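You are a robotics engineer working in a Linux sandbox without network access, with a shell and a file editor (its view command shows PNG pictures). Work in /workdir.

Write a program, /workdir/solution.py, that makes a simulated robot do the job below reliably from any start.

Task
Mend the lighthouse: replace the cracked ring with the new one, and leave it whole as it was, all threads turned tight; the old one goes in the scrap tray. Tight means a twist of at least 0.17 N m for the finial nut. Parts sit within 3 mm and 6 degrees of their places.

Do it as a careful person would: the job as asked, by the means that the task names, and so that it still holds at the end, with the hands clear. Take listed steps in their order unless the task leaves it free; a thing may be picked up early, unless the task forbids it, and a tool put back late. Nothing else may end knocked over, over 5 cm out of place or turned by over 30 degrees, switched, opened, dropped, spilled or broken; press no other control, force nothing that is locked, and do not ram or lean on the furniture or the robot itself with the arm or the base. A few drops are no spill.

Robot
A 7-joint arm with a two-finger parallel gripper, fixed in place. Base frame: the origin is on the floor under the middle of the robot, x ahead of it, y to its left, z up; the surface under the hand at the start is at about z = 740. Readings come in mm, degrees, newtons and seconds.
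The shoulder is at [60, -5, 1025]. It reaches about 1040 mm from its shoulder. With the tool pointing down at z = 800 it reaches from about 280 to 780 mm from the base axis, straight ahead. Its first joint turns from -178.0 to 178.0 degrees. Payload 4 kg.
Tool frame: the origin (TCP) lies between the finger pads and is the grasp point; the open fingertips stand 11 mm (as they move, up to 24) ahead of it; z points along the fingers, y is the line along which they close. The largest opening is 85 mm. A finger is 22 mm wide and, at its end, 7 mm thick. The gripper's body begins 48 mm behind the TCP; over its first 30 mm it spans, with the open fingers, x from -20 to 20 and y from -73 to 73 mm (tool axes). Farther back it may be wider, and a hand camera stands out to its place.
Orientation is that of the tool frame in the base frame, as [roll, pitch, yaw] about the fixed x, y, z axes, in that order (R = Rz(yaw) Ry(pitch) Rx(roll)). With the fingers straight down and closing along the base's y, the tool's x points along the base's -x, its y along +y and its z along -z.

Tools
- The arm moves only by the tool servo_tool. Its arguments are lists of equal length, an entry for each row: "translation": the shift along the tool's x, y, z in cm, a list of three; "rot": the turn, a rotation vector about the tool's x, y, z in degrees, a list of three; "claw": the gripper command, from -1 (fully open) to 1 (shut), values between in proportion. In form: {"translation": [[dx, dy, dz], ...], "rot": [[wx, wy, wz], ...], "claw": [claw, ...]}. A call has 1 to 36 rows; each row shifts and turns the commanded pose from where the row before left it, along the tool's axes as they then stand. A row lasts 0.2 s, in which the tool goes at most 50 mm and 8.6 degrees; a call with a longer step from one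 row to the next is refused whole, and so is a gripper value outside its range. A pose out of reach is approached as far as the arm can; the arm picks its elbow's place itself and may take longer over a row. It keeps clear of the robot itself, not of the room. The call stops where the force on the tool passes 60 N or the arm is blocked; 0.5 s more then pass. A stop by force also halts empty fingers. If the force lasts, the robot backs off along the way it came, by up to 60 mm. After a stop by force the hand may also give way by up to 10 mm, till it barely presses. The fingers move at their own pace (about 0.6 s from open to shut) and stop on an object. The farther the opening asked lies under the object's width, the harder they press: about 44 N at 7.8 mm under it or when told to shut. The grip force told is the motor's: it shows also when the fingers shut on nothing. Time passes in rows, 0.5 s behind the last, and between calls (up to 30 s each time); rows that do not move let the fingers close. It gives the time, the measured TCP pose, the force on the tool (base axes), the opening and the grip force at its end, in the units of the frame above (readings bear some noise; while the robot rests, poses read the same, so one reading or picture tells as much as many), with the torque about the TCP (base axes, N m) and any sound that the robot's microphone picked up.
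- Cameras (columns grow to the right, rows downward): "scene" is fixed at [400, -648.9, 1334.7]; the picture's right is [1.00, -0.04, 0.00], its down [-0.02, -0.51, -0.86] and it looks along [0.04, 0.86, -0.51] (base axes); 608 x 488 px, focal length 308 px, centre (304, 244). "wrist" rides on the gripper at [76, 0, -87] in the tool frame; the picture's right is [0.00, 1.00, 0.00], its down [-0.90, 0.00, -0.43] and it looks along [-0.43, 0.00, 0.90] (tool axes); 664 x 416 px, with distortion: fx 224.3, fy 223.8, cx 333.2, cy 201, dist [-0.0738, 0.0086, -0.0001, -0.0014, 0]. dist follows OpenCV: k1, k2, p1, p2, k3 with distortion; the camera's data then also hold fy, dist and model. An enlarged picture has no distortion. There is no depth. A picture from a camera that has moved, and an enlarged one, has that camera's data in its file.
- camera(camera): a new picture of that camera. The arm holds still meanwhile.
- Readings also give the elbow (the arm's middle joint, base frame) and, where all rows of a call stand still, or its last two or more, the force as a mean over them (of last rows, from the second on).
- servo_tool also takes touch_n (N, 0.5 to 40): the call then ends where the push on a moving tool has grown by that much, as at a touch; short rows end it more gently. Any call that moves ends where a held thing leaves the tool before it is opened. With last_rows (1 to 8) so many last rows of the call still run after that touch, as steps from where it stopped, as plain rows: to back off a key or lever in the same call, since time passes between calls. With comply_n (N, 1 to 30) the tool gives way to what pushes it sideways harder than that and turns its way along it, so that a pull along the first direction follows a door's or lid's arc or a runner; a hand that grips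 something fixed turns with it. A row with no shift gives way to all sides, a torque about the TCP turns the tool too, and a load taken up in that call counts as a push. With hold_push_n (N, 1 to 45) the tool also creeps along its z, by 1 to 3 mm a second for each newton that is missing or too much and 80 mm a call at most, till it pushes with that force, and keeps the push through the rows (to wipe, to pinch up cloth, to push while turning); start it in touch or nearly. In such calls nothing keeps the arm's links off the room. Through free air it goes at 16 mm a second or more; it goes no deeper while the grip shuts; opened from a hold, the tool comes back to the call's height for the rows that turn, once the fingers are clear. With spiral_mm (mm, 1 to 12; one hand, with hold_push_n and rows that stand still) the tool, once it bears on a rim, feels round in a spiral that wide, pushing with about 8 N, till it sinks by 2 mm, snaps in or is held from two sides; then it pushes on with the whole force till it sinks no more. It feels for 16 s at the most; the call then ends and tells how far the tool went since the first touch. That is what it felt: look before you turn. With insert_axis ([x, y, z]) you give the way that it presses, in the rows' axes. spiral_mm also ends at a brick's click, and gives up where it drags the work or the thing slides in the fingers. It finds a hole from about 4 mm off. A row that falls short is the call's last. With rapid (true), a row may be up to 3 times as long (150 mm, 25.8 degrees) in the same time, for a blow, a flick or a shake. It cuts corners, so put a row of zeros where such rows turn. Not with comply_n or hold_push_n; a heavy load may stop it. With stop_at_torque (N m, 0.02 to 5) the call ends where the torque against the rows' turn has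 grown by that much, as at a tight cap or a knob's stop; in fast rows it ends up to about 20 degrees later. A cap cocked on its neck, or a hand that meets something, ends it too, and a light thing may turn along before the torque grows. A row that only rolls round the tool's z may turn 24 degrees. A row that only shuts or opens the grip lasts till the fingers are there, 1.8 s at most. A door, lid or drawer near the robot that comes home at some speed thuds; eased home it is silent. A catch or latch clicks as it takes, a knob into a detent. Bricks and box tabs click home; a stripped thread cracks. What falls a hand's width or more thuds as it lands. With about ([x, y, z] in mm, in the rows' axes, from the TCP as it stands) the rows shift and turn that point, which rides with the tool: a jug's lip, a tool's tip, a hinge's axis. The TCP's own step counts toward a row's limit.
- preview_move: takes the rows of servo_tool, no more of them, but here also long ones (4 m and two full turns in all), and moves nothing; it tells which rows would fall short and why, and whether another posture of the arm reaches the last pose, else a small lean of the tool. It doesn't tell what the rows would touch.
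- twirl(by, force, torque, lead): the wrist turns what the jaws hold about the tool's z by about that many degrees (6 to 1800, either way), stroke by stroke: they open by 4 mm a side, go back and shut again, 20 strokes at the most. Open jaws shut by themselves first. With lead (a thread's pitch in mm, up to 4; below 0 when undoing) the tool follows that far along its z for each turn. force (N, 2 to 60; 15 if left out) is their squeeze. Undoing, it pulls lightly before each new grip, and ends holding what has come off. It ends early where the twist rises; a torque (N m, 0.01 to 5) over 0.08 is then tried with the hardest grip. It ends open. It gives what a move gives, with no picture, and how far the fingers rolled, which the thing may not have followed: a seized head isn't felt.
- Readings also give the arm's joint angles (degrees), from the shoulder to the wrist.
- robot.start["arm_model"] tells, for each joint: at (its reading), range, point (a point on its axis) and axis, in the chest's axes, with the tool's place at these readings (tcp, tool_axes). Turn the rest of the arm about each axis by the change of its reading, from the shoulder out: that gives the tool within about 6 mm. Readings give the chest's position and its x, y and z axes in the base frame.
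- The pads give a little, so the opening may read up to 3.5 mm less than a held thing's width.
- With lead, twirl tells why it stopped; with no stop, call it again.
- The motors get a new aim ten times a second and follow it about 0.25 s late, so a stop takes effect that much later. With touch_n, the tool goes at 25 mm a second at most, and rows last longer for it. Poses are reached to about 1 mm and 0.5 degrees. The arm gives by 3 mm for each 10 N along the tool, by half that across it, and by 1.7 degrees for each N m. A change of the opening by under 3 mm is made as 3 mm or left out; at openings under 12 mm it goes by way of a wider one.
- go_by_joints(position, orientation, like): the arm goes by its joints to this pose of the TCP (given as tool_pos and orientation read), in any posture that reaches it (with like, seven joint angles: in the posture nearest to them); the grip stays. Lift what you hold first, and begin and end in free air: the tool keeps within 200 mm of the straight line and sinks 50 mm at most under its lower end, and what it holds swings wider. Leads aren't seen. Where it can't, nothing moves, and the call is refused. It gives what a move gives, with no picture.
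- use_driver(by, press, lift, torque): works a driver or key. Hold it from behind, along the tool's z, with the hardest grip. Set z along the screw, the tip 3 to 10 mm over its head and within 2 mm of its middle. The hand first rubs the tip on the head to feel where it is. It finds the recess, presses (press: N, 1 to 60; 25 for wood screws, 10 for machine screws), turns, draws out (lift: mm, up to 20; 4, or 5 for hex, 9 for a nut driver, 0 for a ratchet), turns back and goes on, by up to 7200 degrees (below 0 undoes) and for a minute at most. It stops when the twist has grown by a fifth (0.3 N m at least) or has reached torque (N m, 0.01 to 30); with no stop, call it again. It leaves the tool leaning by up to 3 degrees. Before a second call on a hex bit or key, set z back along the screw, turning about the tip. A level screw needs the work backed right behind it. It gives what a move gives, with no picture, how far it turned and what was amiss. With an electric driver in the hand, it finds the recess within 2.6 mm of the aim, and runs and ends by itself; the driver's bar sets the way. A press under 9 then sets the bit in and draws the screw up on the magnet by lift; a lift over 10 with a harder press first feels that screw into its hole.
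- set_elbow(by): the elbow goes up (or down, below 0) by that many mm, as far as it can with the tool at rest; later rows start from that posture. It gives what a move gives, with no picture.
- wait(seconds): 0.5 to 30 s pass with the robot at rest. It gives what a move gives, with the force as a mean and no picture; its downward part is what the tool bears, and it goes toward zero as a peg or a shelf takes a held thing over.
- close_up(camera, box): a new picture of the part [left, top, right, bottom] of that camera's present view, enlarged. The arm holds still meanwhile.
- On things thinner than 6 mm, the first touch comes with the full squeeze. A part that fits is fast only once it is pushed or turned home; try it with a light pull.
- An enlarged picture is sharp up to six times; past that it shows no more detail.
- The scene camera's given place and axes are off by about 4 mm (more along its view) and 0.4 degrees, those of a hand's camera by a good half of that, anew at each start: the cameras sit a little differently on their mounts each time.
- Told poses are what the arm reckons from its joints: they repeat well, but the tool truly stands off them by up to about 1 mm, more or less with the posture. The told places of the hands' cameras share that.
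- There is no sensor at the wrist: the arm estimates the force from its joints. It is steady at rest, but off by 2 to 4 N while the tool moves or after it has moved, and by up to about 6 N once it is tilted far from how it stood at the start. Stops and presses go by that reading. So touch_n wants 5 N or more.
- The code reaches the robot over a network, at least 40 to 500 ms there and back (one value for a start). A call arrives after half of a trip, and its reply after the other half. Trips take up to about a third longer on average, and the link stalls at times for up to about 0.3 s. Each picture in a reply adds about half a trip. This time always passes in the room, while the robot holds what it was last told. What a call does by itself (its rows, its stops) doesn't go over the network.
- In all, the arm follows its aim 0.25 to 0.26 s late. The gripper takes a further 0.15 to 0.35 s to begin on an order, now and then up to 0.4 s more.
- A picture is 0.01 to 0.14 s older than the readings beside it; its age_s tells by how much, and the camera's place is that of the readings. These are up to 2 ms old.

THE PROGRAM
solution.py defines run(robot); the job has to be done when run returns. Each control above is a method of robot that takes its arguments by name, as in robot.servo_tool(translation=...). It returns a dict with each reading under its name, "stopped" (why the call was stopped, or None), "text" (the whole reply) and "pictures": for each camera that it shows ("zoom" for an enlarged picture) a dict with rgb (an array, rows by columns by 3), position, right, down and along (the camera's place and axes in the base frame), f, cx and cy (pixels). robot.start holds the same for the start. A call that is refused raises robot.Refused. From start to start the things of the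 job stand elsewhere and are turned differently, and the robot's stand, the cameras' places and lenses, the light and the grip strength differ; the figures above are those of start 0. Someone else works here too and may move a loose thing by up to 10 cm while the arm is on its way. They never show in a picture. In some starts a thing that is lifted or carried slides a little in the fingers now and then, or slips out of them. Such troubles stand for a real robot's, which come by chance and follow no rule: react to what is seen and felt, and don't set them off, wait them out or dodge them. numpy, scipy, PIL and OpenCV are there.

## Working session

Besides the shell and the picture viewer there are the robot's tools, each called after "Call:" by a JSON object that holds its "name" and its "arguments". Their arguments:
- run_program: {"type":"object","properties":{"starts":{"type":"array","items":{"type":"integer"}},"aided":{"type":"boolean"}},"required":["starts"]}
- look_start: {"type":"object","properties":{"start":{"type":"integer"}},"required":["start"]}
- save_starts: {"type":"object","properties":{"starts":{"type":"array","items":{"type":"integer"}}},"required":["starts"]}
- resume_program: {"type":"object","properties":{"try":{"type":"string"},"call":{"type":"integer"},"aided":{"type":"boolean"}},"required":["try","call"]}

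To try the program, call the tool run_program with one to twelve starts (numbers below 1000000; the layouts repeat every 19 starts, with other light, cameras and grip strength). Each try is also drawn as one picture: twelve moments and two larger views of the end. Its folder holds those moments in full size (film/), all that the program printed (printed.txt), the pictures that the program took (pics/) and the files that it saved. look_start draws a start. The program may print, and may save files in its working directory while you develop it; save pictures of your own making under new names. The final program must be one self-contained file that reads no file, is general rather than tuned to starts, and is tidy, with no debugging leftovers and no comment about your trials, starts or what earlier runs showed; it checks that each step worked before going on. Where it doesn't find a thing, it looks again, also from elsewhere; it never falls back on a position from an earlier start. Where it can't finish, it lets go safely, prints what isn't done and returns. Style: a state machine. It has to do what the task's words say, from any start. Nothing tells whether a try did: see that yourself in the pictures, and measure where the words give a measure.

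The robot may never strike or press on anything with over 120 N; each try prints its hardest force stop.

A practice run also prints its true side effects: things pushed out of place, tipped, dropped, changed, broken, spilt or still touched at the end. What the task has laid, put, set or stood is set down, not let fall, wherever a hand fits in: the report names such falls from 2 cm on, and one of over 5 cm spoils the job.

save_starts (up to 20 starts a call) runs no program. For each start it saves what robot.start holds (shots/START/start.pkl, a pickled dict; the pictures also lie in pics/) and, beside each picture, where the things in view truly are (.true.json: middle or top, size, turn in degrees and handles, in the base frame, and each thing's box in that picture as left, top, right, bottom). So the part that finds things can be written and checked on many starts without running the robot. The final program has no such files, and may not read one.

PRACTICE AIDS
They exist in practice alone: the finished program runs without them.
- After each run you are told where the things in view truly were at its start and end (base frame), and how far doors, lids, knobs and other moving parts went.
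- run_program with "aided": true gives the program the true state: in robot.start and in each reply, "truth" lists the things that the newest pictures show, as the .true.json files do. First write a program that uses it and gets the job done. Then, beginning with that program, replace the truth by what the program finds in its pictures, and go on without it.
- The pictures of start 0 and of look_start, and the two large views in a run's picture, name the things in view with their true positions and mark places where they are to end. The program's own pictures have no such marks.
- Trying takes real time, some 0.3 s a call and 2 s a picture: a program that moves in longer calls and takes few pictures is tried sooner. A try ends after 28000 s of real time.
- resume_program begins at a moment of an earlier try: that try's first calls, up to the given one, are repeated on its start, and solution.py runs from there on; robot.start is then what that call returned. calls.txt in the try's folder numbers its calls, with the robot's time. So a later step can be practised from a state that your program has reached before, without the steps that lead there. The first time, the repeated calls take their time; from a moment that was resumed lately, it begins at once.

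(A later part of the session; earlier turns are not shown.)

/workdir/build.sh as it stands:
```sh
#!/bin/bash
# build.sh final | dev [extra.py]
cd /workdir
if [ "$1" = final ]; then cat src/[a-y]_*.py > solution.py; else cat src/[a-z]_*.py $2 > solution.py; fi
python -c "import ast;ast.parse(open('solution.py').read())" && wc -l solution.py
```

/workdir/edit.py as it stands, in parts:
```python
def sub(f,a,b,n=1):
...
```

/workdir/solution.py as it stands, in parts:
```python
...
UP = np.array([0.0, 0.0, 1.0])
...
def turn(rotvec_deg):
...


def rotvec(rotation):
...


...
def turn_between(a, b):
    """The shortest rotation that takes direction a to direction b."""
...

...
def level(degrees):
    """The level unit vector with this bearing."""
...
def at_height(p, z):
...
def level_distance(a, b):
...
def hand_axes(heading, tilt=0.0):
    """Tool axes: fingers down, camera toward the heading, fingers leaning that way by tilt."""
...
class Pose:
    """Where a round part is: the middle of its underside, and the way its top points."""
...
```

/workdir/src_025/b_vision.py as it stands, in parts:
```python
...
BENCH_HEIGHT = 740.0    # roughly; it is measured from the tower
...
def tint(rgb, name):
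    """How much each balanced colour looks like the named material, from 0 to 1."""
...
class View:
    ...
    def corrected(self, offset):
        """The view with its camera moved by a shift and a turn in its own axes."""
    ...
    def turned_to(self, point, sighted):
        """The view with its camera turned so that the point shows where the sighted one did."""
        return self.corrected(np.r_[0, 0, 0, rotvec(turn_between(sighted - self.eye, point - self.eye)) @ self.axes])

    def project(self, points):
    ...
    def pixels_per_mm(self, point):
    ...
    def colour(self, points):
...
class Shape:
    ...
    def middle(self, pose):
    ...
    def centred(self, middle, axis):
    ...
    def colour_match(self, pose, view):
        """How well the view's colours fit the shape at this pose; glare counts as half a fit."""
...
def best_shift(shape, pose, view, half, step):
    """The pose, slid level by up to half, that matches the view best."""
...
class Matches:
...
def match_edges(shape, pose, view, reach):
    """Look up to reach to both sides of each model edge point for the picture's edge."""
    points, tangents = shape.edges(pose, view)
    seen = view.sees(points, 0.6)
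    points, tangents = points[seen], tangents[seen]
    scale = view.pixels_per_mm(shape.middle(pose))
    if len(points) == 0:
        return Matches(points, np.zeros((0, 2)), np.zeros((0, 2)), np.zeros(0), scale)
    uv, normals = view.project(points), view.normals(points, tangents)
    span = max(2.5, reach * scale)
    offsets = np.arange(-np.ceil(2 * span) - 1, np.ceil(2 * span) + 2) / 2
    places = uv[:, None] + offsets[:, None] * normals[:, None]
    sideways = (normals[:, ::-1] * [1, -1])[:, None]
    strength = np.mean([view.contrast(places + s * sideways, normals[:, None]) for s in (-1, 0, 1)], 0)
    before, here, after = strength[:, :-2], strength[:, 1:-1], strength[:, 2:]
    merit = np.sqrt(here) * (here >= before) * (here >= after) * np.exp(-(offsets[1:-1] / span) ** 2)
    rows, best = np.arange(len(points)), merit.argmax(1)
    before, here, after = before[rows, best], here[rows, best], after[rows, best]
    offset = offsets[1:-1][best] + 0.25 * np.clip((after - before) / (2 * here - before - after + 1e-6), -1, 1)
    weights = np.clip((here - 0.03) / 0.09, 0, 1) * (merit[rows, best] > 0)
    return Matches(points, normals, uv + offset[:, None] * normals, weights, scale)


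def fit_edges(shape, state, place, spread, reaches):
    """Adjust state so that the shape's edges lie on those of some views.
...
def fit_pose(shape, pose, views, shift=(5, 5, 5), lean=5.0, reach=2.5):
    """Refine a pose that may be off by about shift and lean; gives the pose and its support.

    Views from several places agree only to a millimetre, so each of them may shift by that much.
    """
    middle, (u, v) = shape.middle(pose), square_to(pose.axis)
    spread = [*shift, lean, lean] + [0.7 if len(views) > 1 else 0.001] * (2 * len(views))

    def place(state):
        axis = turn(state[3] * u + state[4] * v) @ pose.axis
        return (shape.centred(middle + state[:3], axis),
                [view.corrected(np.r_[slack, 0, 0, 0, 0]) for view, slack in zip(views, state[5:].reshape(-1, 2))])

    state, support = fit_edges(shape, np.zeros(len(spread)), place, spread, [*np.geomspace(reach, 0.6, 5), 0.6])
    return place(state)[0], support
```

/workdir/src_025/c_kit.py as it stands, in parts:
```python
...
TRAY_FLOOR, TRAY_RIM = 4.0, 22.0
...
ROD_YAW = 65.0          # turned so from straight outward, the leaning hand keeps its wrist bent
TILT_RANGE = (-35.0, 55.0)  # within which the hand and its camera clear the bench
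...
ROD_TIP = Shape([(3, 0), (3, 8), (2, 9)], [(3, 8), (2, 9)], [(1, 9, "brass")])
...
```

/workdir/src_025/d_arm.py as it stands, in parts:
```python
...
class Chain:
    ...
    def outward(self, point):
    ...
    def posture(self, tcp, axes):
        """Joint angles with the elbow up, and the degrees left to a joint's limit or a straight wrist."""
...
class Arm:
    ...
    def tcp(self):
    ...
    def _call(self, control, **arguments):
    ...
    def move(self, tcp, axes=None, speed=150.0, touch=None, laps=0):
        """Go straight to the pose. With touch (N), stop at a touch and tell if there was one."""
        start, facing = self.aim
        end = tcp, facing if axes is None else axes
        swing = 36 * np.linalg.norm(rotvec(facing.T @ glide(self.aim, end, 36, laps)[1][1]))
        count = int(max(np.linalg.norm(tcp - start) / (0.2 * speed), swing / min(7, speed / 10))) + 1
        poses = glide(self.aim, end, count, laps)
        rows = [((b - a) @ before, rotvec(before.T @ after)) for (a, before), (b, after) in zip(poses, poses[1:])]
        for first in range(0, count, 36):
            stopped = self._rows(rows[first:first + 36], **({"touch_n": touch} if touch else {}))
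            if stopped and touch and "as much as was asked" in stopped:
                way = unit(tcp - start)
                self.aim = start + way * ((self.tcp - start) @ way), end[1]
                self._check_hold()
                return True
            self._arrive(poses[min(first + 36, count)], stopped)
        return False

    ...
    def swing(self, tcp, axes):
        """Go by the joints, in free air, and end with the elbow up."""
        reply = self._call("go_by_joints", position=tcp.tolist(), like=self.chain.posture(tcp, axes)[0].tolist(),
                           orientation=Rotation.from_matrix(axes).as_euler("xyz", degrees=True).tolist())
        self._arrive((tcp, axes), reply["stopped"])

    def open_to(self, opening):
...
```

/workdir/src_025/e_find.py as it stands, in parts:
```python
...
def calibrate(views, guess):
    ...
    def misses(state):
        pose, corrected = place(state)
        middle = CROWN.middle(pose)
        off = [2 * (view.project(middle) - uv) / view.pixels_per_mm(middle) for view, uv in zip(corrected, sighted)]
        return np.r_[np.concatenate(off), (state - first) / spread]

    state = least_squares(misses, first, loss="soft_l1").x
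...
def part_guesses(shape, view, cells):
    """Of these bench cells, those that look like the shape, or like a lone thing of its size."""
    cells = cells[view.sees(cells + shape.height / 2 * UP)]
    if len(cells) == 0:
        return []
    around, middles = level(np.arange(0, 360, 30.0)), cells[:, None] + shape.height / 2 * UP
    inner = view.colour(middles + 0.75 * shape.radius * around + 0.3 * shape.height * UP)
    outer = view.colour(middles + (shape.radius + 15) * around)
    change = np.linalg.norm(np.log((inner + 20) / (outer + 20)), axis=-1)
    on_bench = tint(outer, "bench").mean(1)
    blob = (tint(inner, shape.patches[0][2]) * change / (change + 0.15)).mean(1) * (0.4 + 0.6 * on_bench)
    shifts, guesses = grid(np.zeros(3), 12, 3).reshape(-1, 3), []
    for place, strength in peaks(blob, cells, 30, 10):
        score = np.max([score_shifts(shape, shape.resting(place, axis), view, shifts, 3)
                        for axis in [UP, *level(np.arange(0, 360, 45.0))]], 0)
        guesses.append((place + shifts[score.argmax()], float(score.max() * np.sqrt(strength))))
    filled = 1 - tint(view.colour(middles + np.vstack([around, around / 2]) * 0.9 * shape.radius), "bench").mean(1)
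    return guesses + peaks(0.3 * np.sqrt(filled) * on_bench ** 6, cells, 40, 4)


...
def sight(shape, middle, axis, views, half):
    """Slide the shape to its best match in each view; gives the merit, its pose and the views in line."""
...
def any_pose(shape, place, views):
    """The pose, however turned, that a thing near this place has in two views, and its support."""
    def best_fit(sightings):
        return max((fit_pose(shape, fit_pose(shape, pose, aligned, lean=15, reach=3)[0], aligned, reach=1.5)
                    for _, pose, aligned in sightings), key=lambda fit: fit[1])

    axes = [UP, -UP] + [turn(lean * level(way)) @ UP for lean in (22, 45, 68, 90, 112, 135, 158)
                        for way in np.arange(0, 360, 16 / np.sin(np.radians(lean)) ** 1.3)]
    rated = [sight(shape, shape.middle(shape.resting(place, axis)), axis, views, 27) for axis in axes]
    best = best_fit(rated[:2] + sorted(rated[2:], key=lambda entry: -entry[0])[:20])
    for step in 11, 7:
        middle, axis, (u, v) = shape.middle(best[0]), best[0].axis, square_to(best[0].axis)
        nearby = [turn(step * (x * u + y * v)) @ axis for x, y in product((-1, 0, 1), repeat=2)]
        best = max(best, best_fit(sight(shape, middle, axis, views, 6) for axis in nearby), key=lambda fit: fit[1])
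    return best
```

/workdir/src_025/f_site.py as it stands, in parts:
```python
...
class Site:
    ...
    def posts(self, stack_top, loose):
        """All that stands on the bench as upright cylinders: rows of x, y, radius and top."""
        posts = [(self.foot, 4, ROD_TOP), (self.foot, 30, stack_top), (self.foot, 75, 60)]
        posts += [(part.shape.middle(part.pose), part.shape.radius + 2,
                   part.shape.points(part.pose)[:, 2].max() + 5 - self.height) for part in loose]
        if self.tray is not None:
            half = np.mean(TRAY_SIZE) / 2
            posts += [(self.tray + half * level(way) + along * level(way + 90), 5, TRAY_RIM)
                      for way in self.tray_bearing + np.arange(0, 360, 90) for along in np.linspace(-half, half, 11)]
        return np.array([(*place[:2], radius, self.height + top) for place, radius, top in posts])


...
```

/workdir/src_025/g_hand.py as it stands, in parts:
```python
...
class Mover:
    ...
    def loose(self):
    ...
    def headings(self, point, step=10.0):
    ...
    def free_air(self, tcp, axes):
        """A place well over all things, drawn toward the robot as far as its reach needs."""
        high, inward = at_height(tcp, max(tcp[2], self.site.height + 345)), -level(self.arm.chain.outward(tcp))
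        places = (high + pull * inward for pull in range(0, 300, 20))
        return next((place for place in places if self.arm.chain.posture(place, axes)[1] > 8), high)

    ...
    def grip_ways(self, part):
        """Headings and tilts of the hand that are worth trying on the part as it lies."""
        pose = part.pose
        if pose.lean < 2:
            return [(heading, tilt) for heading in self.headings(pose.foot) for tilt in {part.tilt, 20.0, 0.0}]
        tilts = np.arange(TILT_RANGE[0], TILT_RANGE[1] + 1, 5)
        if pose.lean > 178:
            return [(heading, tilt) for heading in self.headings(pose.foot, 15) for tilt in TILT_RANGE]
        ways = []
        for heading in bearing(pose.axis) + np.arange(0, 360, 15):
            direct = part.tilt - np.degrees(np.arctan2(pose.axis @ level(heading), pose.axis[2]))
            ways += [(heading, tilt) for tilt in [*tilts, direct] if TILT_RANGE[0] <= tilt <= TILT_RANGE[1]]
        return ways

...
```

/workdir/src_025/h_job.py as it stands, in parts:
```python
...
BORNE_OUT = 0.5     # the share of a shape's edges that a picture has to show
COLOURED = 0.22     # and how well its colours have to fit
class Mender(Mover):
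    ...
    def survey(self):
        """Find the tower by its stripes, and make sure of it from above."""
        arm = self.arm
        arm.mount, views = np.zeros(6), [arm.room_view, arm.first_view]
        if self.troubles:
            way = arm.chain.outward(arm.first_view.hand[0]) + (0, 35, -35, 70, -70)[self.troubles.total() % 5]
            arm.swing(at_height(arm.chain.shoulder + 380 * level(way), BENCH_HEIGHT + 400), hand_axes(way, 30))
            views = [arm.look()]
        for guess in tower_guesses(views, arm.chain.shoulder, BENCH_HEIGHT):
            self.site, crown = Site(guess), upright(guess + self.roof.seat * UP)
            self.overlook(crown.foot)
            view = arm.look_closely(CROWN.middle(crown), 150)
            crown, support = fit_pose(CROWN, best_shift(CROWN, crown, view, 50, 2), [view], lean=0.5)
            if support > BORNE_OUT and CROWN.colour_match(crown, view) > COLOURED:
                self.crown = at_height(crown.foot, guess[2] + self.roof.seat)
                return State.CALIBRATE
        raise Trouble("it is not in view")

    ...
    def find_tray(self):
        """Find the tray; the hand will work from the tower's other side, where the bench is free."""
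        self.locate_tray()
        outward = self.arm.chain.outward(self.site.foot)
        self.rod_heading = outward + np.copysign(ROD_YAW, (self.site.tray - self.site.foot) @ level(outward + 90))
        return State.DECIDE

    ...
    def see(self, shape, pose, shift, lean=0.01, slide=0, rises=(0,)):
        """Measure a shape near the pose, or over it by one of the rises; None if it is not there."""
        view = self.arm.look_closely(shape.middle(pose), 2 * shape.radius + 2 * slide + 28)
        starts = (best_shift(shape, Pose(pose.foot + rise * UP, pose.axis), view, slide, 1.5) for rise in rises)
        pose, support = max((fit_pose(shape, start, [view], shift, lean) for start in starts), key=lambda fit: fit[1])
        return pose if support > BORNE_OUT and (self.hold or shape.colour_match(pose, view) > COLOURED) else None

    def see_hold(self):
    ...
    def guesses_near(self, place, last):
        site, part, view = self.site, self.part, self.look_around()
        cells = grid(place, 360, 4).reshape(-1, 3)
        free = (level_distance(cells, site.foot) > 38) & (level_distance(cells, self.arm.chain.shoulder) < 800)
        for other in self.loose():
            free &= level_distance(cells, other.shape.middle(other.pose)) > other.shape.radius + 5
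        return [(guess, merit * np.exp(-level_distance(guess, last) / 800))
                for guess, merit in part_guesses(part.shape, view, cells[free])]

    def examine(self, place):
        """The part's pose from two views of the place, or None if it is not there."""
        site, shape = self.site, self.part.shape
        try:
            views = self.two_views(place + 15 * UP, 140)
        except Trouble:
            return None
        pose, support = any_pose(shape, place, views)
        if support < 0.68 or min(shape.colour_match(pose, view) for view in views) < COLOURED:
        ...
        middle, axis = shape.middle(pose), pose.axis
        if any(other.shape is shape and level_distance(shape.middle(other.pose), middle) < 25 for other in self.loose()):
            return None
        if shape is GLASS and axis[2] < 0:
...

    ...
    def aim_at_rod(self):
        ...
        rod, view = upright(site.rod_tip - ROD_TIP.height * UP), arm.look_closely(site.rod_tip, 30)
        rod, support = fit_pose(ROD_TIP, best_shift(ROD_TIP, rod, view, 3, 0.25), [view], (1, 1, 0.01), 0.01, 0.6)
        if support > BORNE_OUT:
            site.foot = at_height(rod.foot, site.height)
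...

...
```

View /workdir/runs/025_start106/film.png

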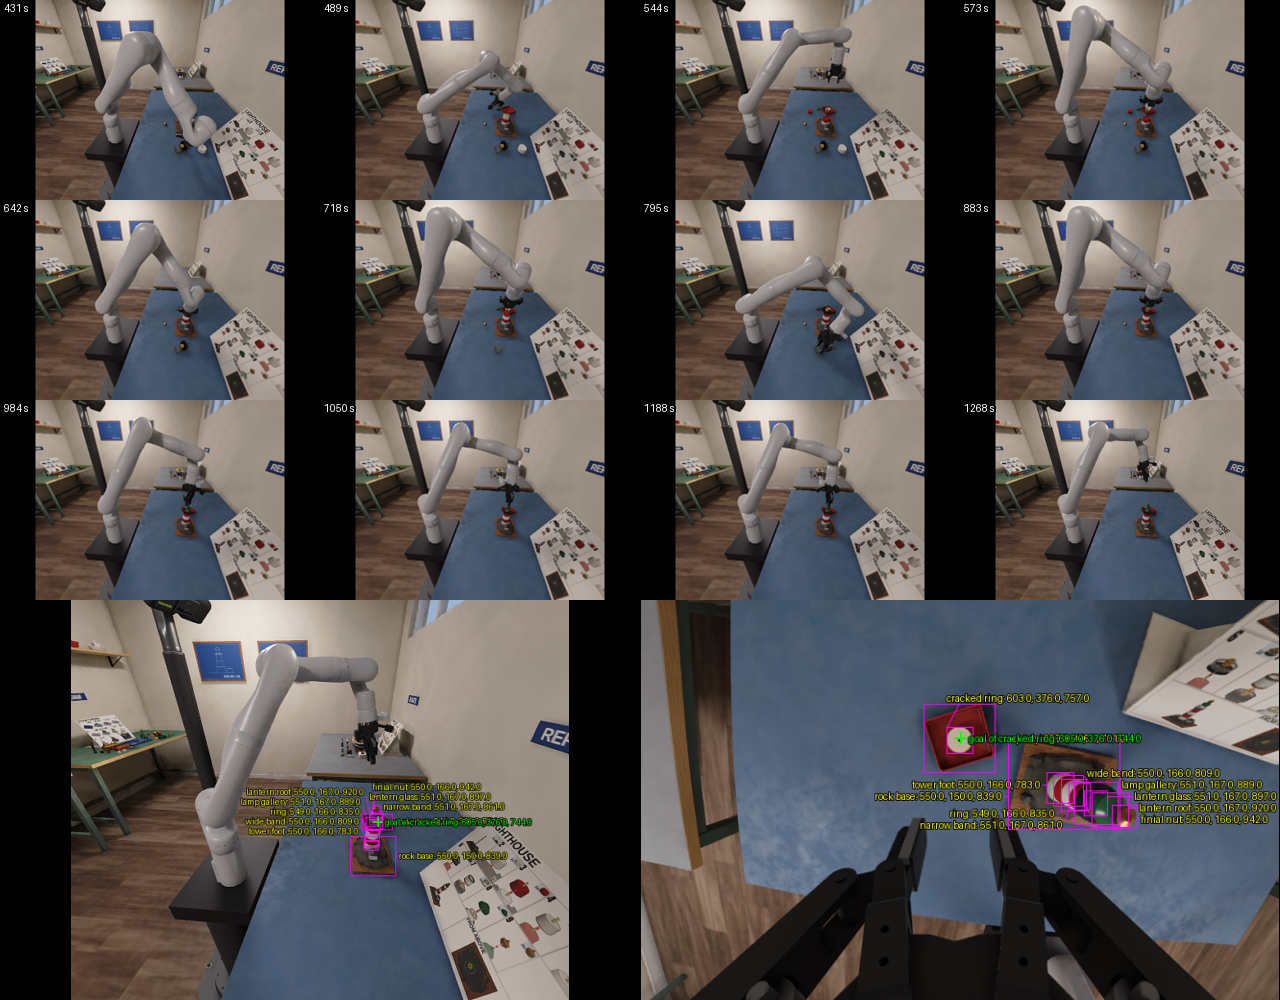

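```bash
cd /workdir && python - <<'E'
from edit import *
f='b_vision.py'
sub(f,"""        return self.corrected(np.r_[0, 0, 0, rotvec(turn_between(sighted - self.eye, point - self.eye)) @ self.axes])
""","""        swivel = rotvec(turn_between(sighted - self.eye, point - self.eye))
        return self.corrected(np.r_[0, 0, 0, swivel @ self.axes])
""")
sub(f,"""    offset = offsets[1:-1][best] + 0.25 * np.clip((after - before) / (2 * here - before - after + 1e-6), -1, 1)
""","""    between = np.clip((after - before) / (2 * here - before - after + 1e-6), -1, 1)
    offset = offsets[1:-1][best] + 0.25 * between
""")
sub(f,"""        axis = turn(state[3] * u + state[4] * v) @ pose.axis
        return (shape.centred(middle + state[:3], axis),
                [view.corrected(np.r_[slack, 0, 0, 0, 0]) for view, slack in zip(views, state[5:].reshape(-1, 2))])

    state, support = fit_edges(shape, np.zeros(len(spread)), place, spread, [*np.geomspace(reach, 0.6, 5), 0.6])
    return place(state)[0], support
""","""        axis, slacks = turn(state[3] * u + state[4] * v) @ pose.axis, state[5:].reshape(-1, 2)
        return (shape.centred(middle + state[:3], axis),
                [view.corrected(np.r_[slack, 0, 0, 0, 0]) for view, slack in zip(views, slacks)])

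    reaches = [*np.geomspace(reach, 0.6, 5), 0.6]
    state, support = fit_edges(shape, np.zeros(len(spread)), place, spread, reaches)
    return place(state)[0], support


""")
f='c_kit.py'
s=open('src/'+f).read().rstrip('\n')+'\n\n\n'; open('src/'+f,'w').write(s)
f='d_arm.py'
sub(f,"""        rows = [((b - a) @ before, rotvec(before.T @ after)) for (a, before), (b, after) in zip(poses, poses[1:])]
""","""        rows = [((b - a) @ before, rotvec(before.T @ after))
                for (a, before), (b, after) in zip(poses, poses[1:])]
""")
sub(f,"""        reply = self._call("go_by_joints", position=tcp.tolist(), like=self.chain.posture(tcp, axes)[0].tolist(),
                           orientation=Rotation.from_matrix(axes).as_euler("xyz", degrees=True).tolist())
""","""        reply = self._call("go_by_joints", position=tcp.tolist(),
                           orientation=Rotation.from_matrix(axes).as_euler("xyz", degrees=True).tolist(),
                           like=self.chain.posture(tcp, axes)[0].tolist())
""")
f='e_find.py'
sub(f,"""        off = [2 * (view.project(middle) - uv) / view.pixels_per_mm(middle) for view, uv in zip(corrected, sighted)]
""","""        off = [2 * (view.project(middle) - uv) / view.pixels_per_mm(middle)
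               for view, uv in zip(corrected, sighted)]
""")
sub(f,"""    filled = 1 - tint(view.colour(middles + np.vstack([around, around / 2]) * 0.9 * shape.radius), "bench").mean(1)
""","""    disc = 0.9 * shape.radius * np.vstack([around, around / 2])
    filled = 1 - tint(view.colour(middles + disc), "bench").mean(1)
""")
sub(f,"""        best = max(best, best_fit(sight(shape, middle, axis, views, 6) for axis in nearby), key=lambda fit: fit[1])
""","""        best = best_of([best, best_fit(sight(shape, middle, axis, views, 6) for axis in nearby)])
""")
sub(f,"""        return max((fit_pose(shape, fit_pose(shape, pose, aligned, lean=15, reach=3)[0], aligned, reach=1.5)
                    for _, pose, aligned in sightings), key=lambda fit: fit[1])
""","""        rough = ((fit_pose(shape, pose, aligned, lean=15, reach=3)[0], aligned) for _, pose, aligned in sightings)
        return best_of(fit_pose(shape, pose, aligned, reach=1.5) for pose, aligned in rough)
""")
sub(f,"""        rough = ((fit_pose(shape, pose, aligned, lean=15, reach=3)[0], aligned) for _, pose, aligned in sightings)
        return best_of(fit_pose(shape, pose, aligned, reach=1.5) for pose, aligned in rough)
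""","""        return best_of(fit_pose(shape, fit_pose(shape, pose, seen, lean=15, reach=3)[0], seen, reach=1.5)
                       for _, pose, seen in sightings)
""")
sub('b_vision.py',"""    return place(state)[0], support

""","""    return place(state)[0], support


def best_of(fits):
    return max(fits, key=lambda fit: fit[1])

""")
f='f_site.py'
sub(f,"""            posts += [(self.tray + half * level(way) + along * level(way + 90), 5, TRAY_RIM)
                      for way in self.tray_bearing + np.arange(0, 360, 90) for along in np.linspace(-half, half, 11)]
""","""            posts += [(self.tray + half * level(way) + along * level(way + 90), 5, TRAY_RIM)
                      for way in self.tray_bearing + np.arange(0, 360, 90)
                      for along in np.linspace(-half, half, 11)]
""")
s=open('src/'+f).read().rstrip('\n')+'\n\n\n'; open('src/'+f,'w').write(s)
f='g_hand.py'
sub(f,"""        high, inward = at_height(tcp, max(tcp[2], self.site.height + 345)), -level(self.arm.chain.outward(tcp))
""","""        high = at_height(tcp, max(tcp[2], self.site.height + 345))
        inward = -level(self.arm.chain.outward(tcp))
""")
sub(f,"""            return [(heading, tilt) for heading in self.headings(pose.foot) for tilt in {part.tilt, 20.0, 0.0}]
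""","""            return list(product(self.headings(pose.foot), {part.tilt, 20.0, 0.0}))
""")
sub(f,"""            return [(heading, tilt) for heading in self.headings(pose.foot, 15) for tilt in TILT_RANGE]
""","""            return list(product(self.headings(pose.foot, 15), TILT_RANGE))
""")
s=open('src/'+f).read().rstrip('\n')+'\n\n\n'; open('src/'+f,'w').write(s)
f='h_job.py'
sub(f,"""            arm.swing(at_height(arm.chain.shoulder + 380 * level(way), BENCH_HEIGHT + 400), hand_axes(way, 30))
""","""            high = at_height(arm.chain.shoulder + 380 * level(way), BENCH_HEIGHT + 400)
            arm.swing(high, hand_axes(way, 30))
""")
sub(f,"""        self.rod_heading = outward + np.copysign(ROD_YAW, (self.site.tray - self.site.foot) @ level(outward + 90))
""","""        tray_side = (self.site.tray - self.site.foot) @ level(outward + 90)
        self.rod_heading = outward + np.copysign(ROD_YAW, tray_side)
""")
sub(f,"""        starts = (best_shift(shape, Pose(pose.foot + rise * UP, pose.axis), view, slide, 1.5) for rise in rises)
        pose, support = max((fit_pose(shape, start, [view], shift, lean) for start in starts), key=lambda fit: fit[1])
        return pose if support > BORNE_OUT and (self.hold or shape.colour_match(pose, view) > COLOURED) else None
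""","""        raised = [Pose(pose.foot + rise * UP, pose.axis) for rise in rises]
        pose, support = best_of(fit_pose(shape, best_shift(shape, start, view, slide, 1.5), [view], shift, lean)
                                for start in raised)
        coloured = self.hold or shape.colour_match(pose, view) > COLOURED
        return pose if support > BORNE_OUT and coloured else None
""")
sub(f,"""        raised = [Pose(pose.foot + rise * UP, pose.axis) for rise in rises]
        pose, support = best_of(fit_pose(shape, best_shift(shape, start, view, slide, 1.5), [view], shift, lean)
                                for start in raised)
""","""        raised = [Pose(pose.foot + rise * UP, pose.axis) for rise in rises]
        starts = [best_shift(shape, start, view, slide, 1.5) for start in raised]
        pose, support = best_of(fit_pose(shape, start, [view], shift, lean) for start in starts)
""")
sub(f,"""        free = (level_distance(cells, site.foot) > 38) & (level_distance(cells, self.arm.chain.shoulder) < 800)
""","""        in_reach = level_distance(cells, self.arm.chain.shoulder) < 800
        free = in_reach & (level_distance(cells, site.foot) > 38)
""")
sub(f,"""        if any(other.shape is shape and level_distance(shape.middle(other.pose), middle) < 25 for other in self.loose()):
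""","""        twins = [other for other in self.loose() if other.shape is shape]
        if any(level_distance(shape.middle(twin.pose), middle) < 25 for twin in twins):
""")
sub(f,"""        rod, support = fit_pose(ROD_TIP, best_shift(ROD_TIP, rod, view, 3, 0.25), [view], (1, 1, 0.01), 0.01, 0.6)
""","""        rod = best_shift(ROD_TIP, rod, view, 3, 0.25)
        rod, support = fit_pose(ROD_TIP, rod, [view], shift=(1, 1, 0.01), lean=0.01, reach=0.6)
""")
E
awk 'length>110 {print FILENAME": "FNR": "length": "$0}' src/[a-h]_*.py; ./build.sh final; python - <<'E'
import re
s=open('/workdir/solution.py').read()
for m in re.finditer(r'\n+# -{10,} .*\n+',s): print(repr(m.group(0)[:8]),repr(m.group(0)[-40:]))
E
```

```text
1751 solution.py
'\n\n# ----' '----------------------------- geometry\n\n'
'\n\n\n# ---' '------------------------------- vision\n\n'
'\n\n\n# ---' '------------------------------ the kit\n\n'
'\n\n\n# ---' '------------------------------ the arm\n\n'
'\n\n\n# ---' '----------------------- finding things\n\n'
'\n\n\n# ---' '-------------- the bench and the grips\n\n'
'\n\n\n# ---' '-------------- getting about the bench\n\n'
'\n\n\n# ---' '------------------------------ the job\n\n'
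```

```bash
cd /workdir && ./build.sh dev
```

```text
1865 solution.py
```

Call:
{"name": "run_program", "arguments": {"starts": [121,122,123,124,125,126,127,128,129,130,131,132], "aided": true}}

```text
start 121: the program ran to its end; ended at 1069 s after 435 calls; force stops 0; side effects: none; picture: runs/026_start121/film.png
truly, at the start (base frame, mm): tower foot middle [600.0, 216.0, 783.0], turned -90.0 degrees; wide band middle [600.0, 216.0, 809.0], turned -90.0 degrees; ring middle [531.0, -41.0, 753.0], turned 117.0 degrees; narrow band middle [600.0, 216.0, 861.0], turned -90.0 degrees; lamp gallery middle [600.0, 216.0, 889.0], turned -90.0 degrees; lantern glass middle [600.0, 216.0, 897.0], turned -90.0 degrees; lantern roof middle [600.0, 216.0, 920.0], turned -90.0 degrees; finial nut middle [600.0, 216.0, 942.0], turned -90.0 degrees; cracked ring middle [600.0, 216.0, 835.0], turned -90.0 degrees; scrap tray top [618.0, 415.0, 744.0], turned -109.0 degrees; rock base middle [600.0, 200.0, 839.0], turned -90.0 degrees
truly, at the end (base frame, mm): tower foot middle [600.0, 217.0, 783.0], turned -90.0 degrees; wide band middle [601.0, 217.0, 809.0], turned -90.0 degrees; ring middle [600.0, 217.0, 835.0], turned 109.0 degrees; narrow band middle [600.0, 216.0, 861.0], turned -77.0 degrees; lamp gallery middle [601.0, 217.0, 889.0], turned -90.0 degrees; lantern glass middle [601.0, 216.0, 897.0], turned -90.0 degrees; lantern roof middle [600.0, 216.0, 920.0], turned -89.0 degrees; finial nut middle [600.0, 217.0, 942.0], turned -23.0 degrees; cracked ring middle [618.0, 415.0, 757.0], turned -60.0 degrees; scrap tray top [618.0, 415.0, 744.0], turned -109.0 degrees; scrap tray middle [618.0, 415.0, 751.0], turned -109.0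 degrees; rock base middle [600.0, 201.0, 839.0], turned -90.0 degrees
thread, narrow band: it slipped out of the fingers
The new ring is in, the nut is tight, and the cracked ring is in the scrap tray.
END t=1067.5 calls 435

start 122: the program ran to its end; ended at 971 s after 381 calls; force stops 0; side effects: none; picture: runs/026_start122/film.png
truly, at the start (base frame, mm): tower foot middle [266.0, -550.0, 783.0], turned 180.0 degrees; wide band middle [266.0, -550.0, 809.0], turned 180.0 degrees; ring middle [58.0, -608.0, 753.0], turned 178.0 degrees; narrow band middle [266.0, -550.0, 861.0], turned 180.0 degrees; lamp gallery middle [266.0, -550.0, 889.0], turned 180.0 degrees; lantern glass middle [266.0, -550.0, 897.0], turned 180.0 degrees; lantern roof middle [266.0, -550.0, 920.0], turned 180.0 degrees; finial nut middle [266.0, -550.0, 942.0], turned 180.0 degrees; cracked ring middle [266.0, -550.0, 835.0], turned 180.0 degrees; scrap tray top [449.0, -557.0, 744.0], turned -171.0 degrees
truly, at the end (base frame, mm): tower foot middle [266.0, -550.0, 783.0], turned -180.0 degrees; wide band middle [266.0, -550.0, 809.0], turned -180.0 degrees; ring middle [267.0, -550.0, 835.0], turned -57.0 degrees; narrow band middle [267.0, -550.0, 861.0], turned 180.0 degrees; lamp gallery middle [267.0, -550.0, 889.0], turned -176.0 degrees; lantern glass middle [266.0, -551.0, 897.0], turned -177.0 degrees; lantern roof middle [267.0, -550.0, 920.0], turned -180.0 degrees; finial nut middle [267.0, -550.0, 942.0], turned -113.0 degrees; cracked ring middle [449.0, -558.0, 757.0], turned 69.0 degrees; scrap tray top [449.0, -557.0, 744.0], turned -171.0 degrees; scrap tray middle [449.0, -557.0, 751.0], turned -171.0 degrees; rock base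 middle [251.0, -550.0, 839.0], turned -180.0 degrees
The new ring is in, the nut is tight, and the cracked ring is in the scrap tray.
END t=969.6 calls 381

start 123: the program ran to its end; ended at 1055 s after 415 calls; force stops 0; side effects: none; picture: runs/026_start123/film.png
truly, at the start (base frame, mm): tower foot middle [550.0, 166.0, 783.0], turned -90.0 degrees; wide band middle [550.0, 166.0, 809.0], turned -90.0 degrees; ring middle [408.0, 79.0, 753.0], turned 42.0 degrees; narrow band middle [550.0, 166.0, 861.0], turned -90.0 degrees; lamp gallery middle [550.0, 166.0, 889.0], turned -90.0 degrees; lantern glass middle [550.0, 166.0, 897.0], turned -90.0 degrees; lantern roof middle [550.0, 166.0, 920.0], turned -90.0 degrees; finial nut middle [550.0, 166.0, 942.0], turned -90.0 degrees; cracked ring middle [550.0, 166.0, 835.0], turned -90.0 degrees; scrap tray top [616.0, 362.0, 744.0], turned -106.0 degrees; rock base middle [550.0, 150.0, 839.0], turned -90.0 degrees
truly, at the end (base frame, mm): tower foot middle [550.0, 167.0, 783.0], turned -90.0 degrees; wide band middle [550.0, 167.0, 809.0], turned -90.0 degrees; ring middle [550.0, 166.0, 835.0], turned 3.0 degrees; narrow band middle [550.0, 166.0, 861.0], turned -89.0 degrees; lamp gallery middle [551.0, 167.0, 889.0], turned -88.0 degrees; lantern glass middle [550.0, 167.0, 897.0], turned -91.0 degrees; lantern roof middle [550.0, 166.0, 920.0], turned -89.0 degrees; finial nut middle [550.0, 167.0, 942.0], turned -22.0 degrees; cracked ring middle [617.0, 360.0, 757.0], turned -58.0 degrees; scrap tray top [616.0, 362.0, 744.0], turned -106.0 degrees; scrap tray middle [616.0, 362.0, 751.0], turned -106.0 degrees; rock base middle [550.0, 151.0, 839.0], turned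 -90.0 degrees
pick_up, lamp gallery: it slipped out of the fingers
The new ring is in, the nut is tight, and the cracked ring is in the scrap tray.
END t=1053.8 calls 415

start 124: the program ran to its end; ended at 959 s after 422 calls; force stops 0; side effects: none; picture: runs/026_start124/film.png
truly, at the start (base frame, mm): tower foot middle [600.0, 116.0, 783.0], turned -90.0 degrees; wide band middle [600.0, 116.0, 809.0], turned -90.0 degrees; ring middle [544.0, -140.0, 753.0], turned -92.0 degrees; narrow band middle [600.0, 116.0, 861.0], turned -90.0 degrees; lamp gallery middle [600.0, 116.0, 889.0], turned -90.0 degrees; lantern glass middle [600.0, 116.0, 897.0], turned -90.0 degrees; lantern roof middle [600.0, 116.0, 920.0], turned -90.0 degrees; finial nut middle [600.0, 116.0, 942.0], turned -90.0 degrees; cracked ring middle [600.0, 116.0, 835.0], turned -90.0 degrees; scrap tray top [534.0, 301.0, 744.0], turned -94.0 degrees; scrap tray middle [534.0, 301.0, 751.0], turned -94.0 degrees
truly, at the end (base frame, mm): tower foot middle [599.0, 117.0, 783.0], turned -90.0 degrees; wide band middle [599.0, 117.0, 809.0], turned -90.0 degrees; ring middle [599.0, 117.0, 835.0], turned -79.0 degrees; narrow band middle [600.0, 117.0, 861.0], turned -90.0 degrees; lamp gallery middle [599.0, 117.0, 889.0], turned -90.0 degrees; lantern glass middle [599.0, 118.0, 897.0], turned -91.0 degrees; lantern roof middle [600.0, 117.0, 920.0], turned -91.0 degrees; finial nut middle [599.0, 117.0, 942.0], turned -27.0 degrees; cracked ring middle [532.0, 301.0, 757.0], turned -35.0 degrees; scrap tray top [534.0, 301.0, 744.0], turned -94.0 degrees; scrap tray middle [534.0, 301.0, 751.0], turned -94.0 degrees; rock base middle [600.0, 101.0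, 839.0], turned -90.0 degrees
The new ring is in, the nut is tight, and the cracked ring is in the scrap tray.
END t=958.2 calls 422

start 125: the program ran to its end; ended at 1047 s after 453 calls; force stops 0; side effects: none; picture: runs/026_start125/film.png
truly, at the start (base frame, mm): tower foot middle [550.0, 166.0, 783.0], turned -90.0 degrees; wide band middle [550.0, 166.0, 809.0], turned -90.0 degrees; ring middle [631.0, -45.0, 753.0], turned 168.0 degrees; narrow band middle [550.0, 166.0, 861.0], turned -90.0 degrees; lamp gallery middle [550.0, 166.0, 889.0], turned -90.0 degrees; lantern glass middle [550.0, 166.0, 897.0], turned -90.0 degrees; lantern roof middle [550.0, 166.0, 920.0], turned -90.0 degrees; finial nut middle [550.0, 166.0, 942.0], turned -90.0 degrees; cracked ring middle [550.0, 166.0, 835.0], turned -90.0 degrees; scrap tray top [605.0, 376.0, 744.0], turned -63.0 degrees
truly, at the end (base frame, mm): tower foot middle [549.0, 168.0, 783.0], turned -90.0 degrees; wide band middle [550.0, 168.0, 809.0], turned -90.0 degrees; ring middle [549.0, 167.0, 835.0], turned -173.0 degrees; narrow band middle [550.0, 167.0, 861.0], turned -85.0 degrees; lamp gallery middle [551.0, 167.0, 889.0], turned -90.0 degrees; lantern glass middle [550.0, 167.0, 897.0], turned -90.0 degrees; lantern roof middle [549.0, 168.0, 920.0], turned -89.0 degrees; finial nut middle [550.0, 167.0, 942.0], turned -28.0 degrees; cracked ring middle [605.0, 376.0, 757.0], turned -98.0 degrees; scrap tray top [605.0, 376.0, 744.0], turned -63.0 degrees; scrap tray middle [605.0, 376.0, 751.0], turned -63.0 degrees; rock base middle [550.0, 151.0, 839.0], turned -90.0 degrees
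set_aside, narrow band: something is in the way
set_aside, narrow band: something is in the way
set_aside, narrow band: something is in the way
lift_off, cracked ring: it slipped out of the fingers
pick_up, lantern roof: the hand fell short of its pose
The new ring is in, the nut is tight, and the cracked ring is in the scrap tray.
END t=1046.3 calls 453

start 126: the program ran to its end; ended at 1008 s after 405 calls; force stops 0; side effects: none; picture: runs/026_start126/film.png
truly, at the start (base frame, mm): tower foot middle [550.0, 216.0, 783.0], turned -90.0 degrees; wide band middle [550.0, 216.0, 809.0], turned -90.0 degrees; ring middle [635.0, -28.0, 753.0], turned -122.0 degrees; narrow band middle [550.0, 216.0, 861.0], turned -90.0 degrees; lamp gallery middle [550.0, 216.0, 889.0], turned -90.0 degrees; lantern glass middle [550.0, 216.0, 897.0], turned -90.0 degrees; lantern roof middle [550.0, 216.0, 920.0], turned -90.0 degrees; finial nut middle [550.0, 216.0, 942.0], turned -90.0 degrees; cracked ring middle [550.0, 216.0, 835.0], turned -90.0 degrees; scrap tray top [616.0, 408.0, 744.0], turned -93.0 degrees; rock base middle [550.0, 200.0, 839.0], turned -90.0 degrees
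truly, at the end (base frame, mm): tower foot middle [550.0, 217.0, 783.0], turned -90.0 degrees; wide band middle [550.0, 217.0, 809.0], turned -90.0 degrees; ring middle [550.0, 216.0, 835.0], turned 59.0 degrees; narrow band middle [550.0, 217.0, 861.0], turned -89.0 degrees; lamp gallery middle [551.0, 217.0, 889.0], turned -89.0 degrees; lantern glass middle [552.0, 217.0, 897.0], turned -90.0 degrees; lantern roof middle [549.0, 217.0, 920.0], turned -84.0 degrees; finial nut middle [550.0, 217.0, 942.0], turned -29.0 degrees; cracked ring middle [614.0, 408.0, 757.0], turned 137.0 degrees; scrap tray top [616.0, 408.0, 744.0], turned -93.0 degrees; scrap tray middle [616.0, 408.0, 751.0], turned -93.0 degrees; rock base middle [550.0, 201.0, 839.0], turned -90.0 degrees
pick_up, new ring: it is no longer where it was
The new ring is in, the nut is tight, and the cracked ring is in the scrap tray.
END t=1006.7 calls 405

start 127: the program ran to its end; ended at 1025 s after 405 calls; force stops 0; side effects: none; picture: runs/026_start127/film.png
truly, at the start (base frame, mm): tower foot middle [650.0, 216.0, 783.0], turned -90.0 degrees; wide band middle [650.0, 216.0, 809.0], turned -90.0 degrees; ring middle [722.0, 23.0, 753.0], turned -87.0 degrees; narrow band middle [650.0, 216.0, 861.0], turned -90.0 degrees; lamp gallery middle [650.0, 216.0, 889.0], turned -90.0 degrees; lantern glass middle [650.0, 216.0, 897.0], turned -90.0 degrees; lantern roof middle [650.0, 216.0, 920.0], turned -90.0 degrees; finial nut middle [650.0, 216.0, 942.0], turned -90.0 degrees; cracked ring middle [650.0, 216.0, 835.0], turned -90.0 degrees; scrap tray top [658.0, 395.0, 744.0], turned -102.0 degrees; rock base middle [650.0, 200.0, 839.0], turned -90.0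 degrees; scrap tray middle [658.0, 395.0, 751.0], turned -102.0 degrees
truly, at the end (base frame, mm): tower foot middle [650.0, 217.0, 783.0], turned -90.0 degrees; wide band middle [650.0, 217.0, 809.0], turned -90.0 degrees; ring middle [650.0, 217.0, 835.0], turned 36.0 degrees; narrow band middle [651.0, 217.0, 861.0], turned -90.0 degrees; lamp gallery middle [650.0, 217.0, 889.0], turned -90.0 degrees; lantern glass middle [650.0, 217.0, 897.0], turned -90.0 degrees; lantern roof middle [650.0, 216.0, 920.0], turned -89.0 degrees; finial nut middle [650.0, 217.0, 942.0], turned 156.0 degrees; cracked ring middle [658.0, 396.0, 757.0], turned 148.0 degrees; scrap tray top [658.0, 395.0, 744.0], turned -102.0 degrees; scrap tray middle [658.0, 395.0, 751.0], turned -102.0 degrees; rock base middle [650.0, 201.0, 839.0], turned -90.0 degrees
The new ring is in, the nut is tight, and the cracked ring is in the scrap tray.
END t=1024.0 calls 405

start 128: the program ran to its end; ended at 942 s after 382 calls; force stops 0; side effects: none; picture: runs/026_start128/film.png
truly, at the start (base frame, mm): tower foot middle [550.0, 216.0, 783.0], turned -90.0 degrees; wide band middle [550.0, 216.0, 809.0], turned -90.0 degrees; ring middle [411.0, 38.0, 753.0], turned 80.0 degrees; narrow band middle [550.0, 216.0, 861.0], turned -90.0 degrees; lamp gallery middle [550.0, 216.0, 889.0], turned -90.0 degrees; lantern glass middle [550.0, 216.0, 897.0], turned -90.0 degrees; lantern roof middle [550.0, 216.0, 920.0], turned -90.0 degrees; finial nut middle [550.0, 216.0, 942.0], turned -90.0 degrees; cracked ring middle [550.0, 216.0, 835.0], turned -90.0 degrees; scrap tray top [472.0, 425.0, 744.0], turned -86.0 degrees
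truly, at the end (base frame, mm): tower foot middle [550.0, 217.0, 783.0], turned -90.0 degrees; wide band middle [551.0, 217.0, 809.0], turned -90.0 degrees; ring middle [550.0, 217.0, 835.0], turned 53.0 degrees; narrow band middle [550.0, 217.0, 861.0], turned -90.0 degrees; lamp gallery middle [551.0, 217.0, 889.0], turned -90.0 degrees; lantern glass middle [551.0, 217.0, 897.0], turned -90.0 degrees; lantern roof middle [550.0, 217.0, 920.0], turned -90.0 degrees; finial nut middle [550.0, 217.0, 942.0], turned -33.0 degrees; cracked ring middle [472.0, 427.0, 757.0], turned -43.0 degrees; scrap tray top [472.0, 425.0, 744.0], turned -86.0 degrees; scrap tray middle [472.0, 425.0, 751.0], turned -86.0 degrees; rock base middle [550.0, 201.0, 839.0], turned -90.0 degrees
The new ring is in, the nut is tight, and the cracked ring is in the scrap tray.
END t=941.4 calls 382

start 129: the program ran to its end; ended at 1062 s after 410 calls; force stops 0; side effects: none; picture: runs/026_start129/film.png
truly, at the start (base frame, mm): tower foot middle [550.0, 166.0, 783.0], turned -90.0 degrees; wide band middle [550.0, 166.0, 809.0], turned -90.0 degrees; ring middle [690.0, 46.0, 753.0], turned -9.0 degrees; narrow band middle [550.0, 166.0, 861.0], turned -90.0 degrees; lamp gallery middle [550.0, 166.0, 889.0], turned -90.0 degrees; lantern glass middle [550.0, 166.0, 897.0], turned -90.0 degrees; lantern roof middle [550.0, 166.0, 920.0], turned -90.0 degrees; finial nut middle [550.0, 166.0, 942.0], turned -90.0 degrees; cracked ring middle [550.0, 166.0, 835.0], turned -90.0 degrees; scrap tray top [566.0, 397.0, 744.0], turned -90.0 degrees
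truly, at the end (base frame, mm): tower foot middle [549.0, 167.0, 783.0], turned -90.0 degrees; wide band middle [549.0, 167.0, 809.0], turned -90.0 degrees; ring middle [549.0, 167.0, 835.0], turned 0.0 degrees; narrow band middle [549.0, 167.0, 861.0], turned -88.0 degrees; lamp gallery middle [550.0, 168.0, 889.0], turned -87.0 degrees; lantern glass middle [550.0, 167.0, 897.0], turned -87.0 degrees; lantern roof middle [550.0, 167.0, 920.0], turned -88.0 degrees; finial nut middle [550.0, 167.0, 942.0], turned -24.0 degrees; cracked ring middle [566.0, 396.0, 757.0], turned -45.0 degrees; scrap tray top [566.0, 397.0, 744.0], turned -90.0 degrees; scrap tray middle [566.0, 397.0, 751.0], turned -90.0 degrees; rock base middle [550.0, 151.0, 839.0], turned -90.0 degrees
pick_up, lamp gallery: the hand fell short of its pose
The new ring is in, the nut is tight, and the cracked ring is in the scrap tray.
END t=1060.4 calls 410

start 130: the program ran to its end; ended at 1348 s after 485 calls; force stops 0; side effects: none; picture: runs/026_start130/film.png
truly, at the start (base frame, mm): tower foot middle [550.0, 216.0, 783.0], turned -90.0 degrees; wide band middle [550.0, 216.0, 809.0], turned -90.0 degrees; ring middle [503.0, -21.0, 753.0], turned 55.0 degrees; narrow band middle [550.0, 216.0, 861.0], turned -90.0 degrees; lamp gallery middle [550.0, 216.0, 889.0], turned -90.0 degrees; lantern glass middle [550.0, 216.0, 897.0], turned -90.0 degrees; lantern roof middle [550.0, 216.0, 920.0], turned -90.0 degrees; finial nut middle [550.0, 216.0, 942.0], turned -90.0 degrees; cracked ring middle [550.0, 216.0, 835.0], turned -90.0 degrees; scrap tray top [608.0, 411.0, 744.0], turned -86.0 degrees
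truly, at the end (base frame, mm): tower foot middle [550.0, 217.0, 783.0], turned -90.0 degrees; wide band middle [549.0, 217.0, 809.0], turned -90.0 degrees; ring middle [550.0, 216.0, 835.0], turned 86.0 degrees; narrow band middle [549.0, 217.0, 861.0], turned -89.0 degrees; lamp gallery middle [551.0, 217.0, 889.0], turned -90.0 degrees; lantern glass middle [551.0, 217.0, 897.0], turned -90.0 degrees; lantern roof middle [551.0, 217.0, 920.0], turned 70.0 degrees; finial nut middle [550.0, 217.0, 942.0], turned -19.0 degrees; cracked ring middle [612.0, 409.0, 757.0], turned 141.0 degrees; scrap tray top [608.0, 411.0, 744.0], turned -86.0 degrees; scrap tray middle [608.0, 411.0, 751.0], turned -86.0 degrees; rock base middle [550.0, 201.0, 839.0], turned -90.0 degrees
set_aside, lantern roof: it slipped out of the fingers
thread, new ring: it slipped out of the fingers
thread, new ring: it slipped out of the fingers
The new ring is in, the nut is tight, and the cracked ring is in the scrap tray.
END t=1345.0 calls 485

start 131: the program ran to its end; ended at 1066 s after 437 calls; force stops 0; side effects: none; picture: runs/026_start131/film.png
truly, at the start (base frame, mm): tower foot middle [600.0, 116.0, 783.0], turned -90.0 degrees; wide band middle [600.0, 116.0, 809.0], turned -90.0 degrees; ring middle [516.0, -67.0, 753.0], turned -152.0 degrees; narrow band middle [600.0, 116.0, 861.0], turned -90.0 degrees; lamp gallery middle [600.0, 116.0, 889.0], turned -90.0 degrees; lantern glass middle [600.0, 116.0, 897.0], turned -90.0 degrees; lantern roof middle [600.0, 116.0, 920.0], turned -90.0 degrees; finial nut middle [600.0, 116.0, 942.0], turned -90.0 degrees; cracked ring middle [600.0, 116.0, 835.0], turned -90.0 degrees; scrap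 tray top [595.0, 282.0, 744.0], turned -79.0 degrees; scrap tray middle [595.0, 282.0, 751.0], turned -79.0 degrees; rock base middle [600.0, 100.0, 839.0], turned -90.0 degrees
truly, at the end (base frame, mm): tower foot middle [600.0, 117.0, 783.0], turned -90.0 degrees; wide band middle [600.0, 117.0, 809.0], turned -90.0 degrees; ring middle [599.0, 116.0, 835.0], turned 20.0 degrees; narrow band middle [600.0, 117.0, 861.0], turned -90.0 degrees; lamp gallery middle [600.0, 117.0, 889.0], turned -89.0 degrees; lantern glass middle [601.0, 116.0, 897.0], turned -89.0 degrees; lantern roof middle [600.0, 116.0, 920.0], turned -90.0 degrees; finial nut middle [600.0, 117.0, 942.0], turned -29.0 degrees; cracked ring middle [596.0, 279.0, 757.0], turned 160.0 degrees; scrap tray top [595.0, 282.0, 744.0], turned -79.0 degrees; scrap tray middle [595.0, 282.0, 751.0], turned -79.0 degrees; rock base middle [600.0, 101.0, 839.0], turned -90.0 degrees
pick_up, new ring: it is no longer where it was
The new ring is in, the nut is tight, and the cracked ring is in the scrap tray.
END t=1064.2 calls 437

start 132: the program ran to its end; ended at 1102 s after 404 calls; force stops 0; side effects: none; picture: runs/026_start132/film.png
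truly, at the start (base frame, mm): tower foot middle [550.0, 266.0, 783.0], turned -90.0 degrees; wide band middle [550.0, 266.0, 809.0], turned -90.0 degrees; ring middle [551.0, 44.0, 753.0], turned -40.0 degrees; narrow band middle [550.0, 266.0, 861.0], turned -90.0 degrees; lamp gallery middle [550.0, 266.0, 889.0], turned -90.0 degrees; lantern glass middle [550.0, 266.0, 897.0], turned -90.0 degrees; lantern roof middle [550.0, 266.0, 920.0], turned -90.0 degrees; finial nut middle [550.0, 266.0, 942.0], turned -90.0 degrees; cracked ring middle [550.0, 266.0, 835.0], turned -90.0 degrees; scrap tray top [597.0, 437.0, 744.0], turned -90.0 degrees; rock base middle [550.0, 250.0, 839.0], turned -90.0 degrees
truly, at the end (base frame, mm): tower foot middle [550.0, 267.0, 783.0], turned -90.0 degrees; wide band middle [550.0, 267.0, 809.0], turned -90.0 degrees; ring middle [550.0, 266.0, 835.0], turned 118.0 degrees; narrow band middle [551.0, 267.0, 861.0], turned -91.0 degrees; lamp gallery middle [550.0, 267.0, 889.0], turned -94.0 degrees; lantern glass middle [550.0, 267.0, 897.0], turned -92.0 degrees; lantern roof middle [551.0, 267.0, 920.0], turned -91.0 degrees; finial nut middle [550.0, 267.0, 942.0], turned -38.0 degrees; cracked ring middle [599.0, 438.0, 757.0], turned 135.0 degrees; scrap tray top [597.0, 437.0, 744.0], turned -90.0 degrees; scrap tray middle [597.0, 437.0, 751.0], turned -90.0 degrees; rock base middle [550.0, 251.0, 839.0], turned -90.0 degrees
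pick_up, narrow band: it slipped out of the fingers
The new ring is in, the nut is tight, and the cracked ring is in the scrap tray.
END t=1099.6 calls 404
```

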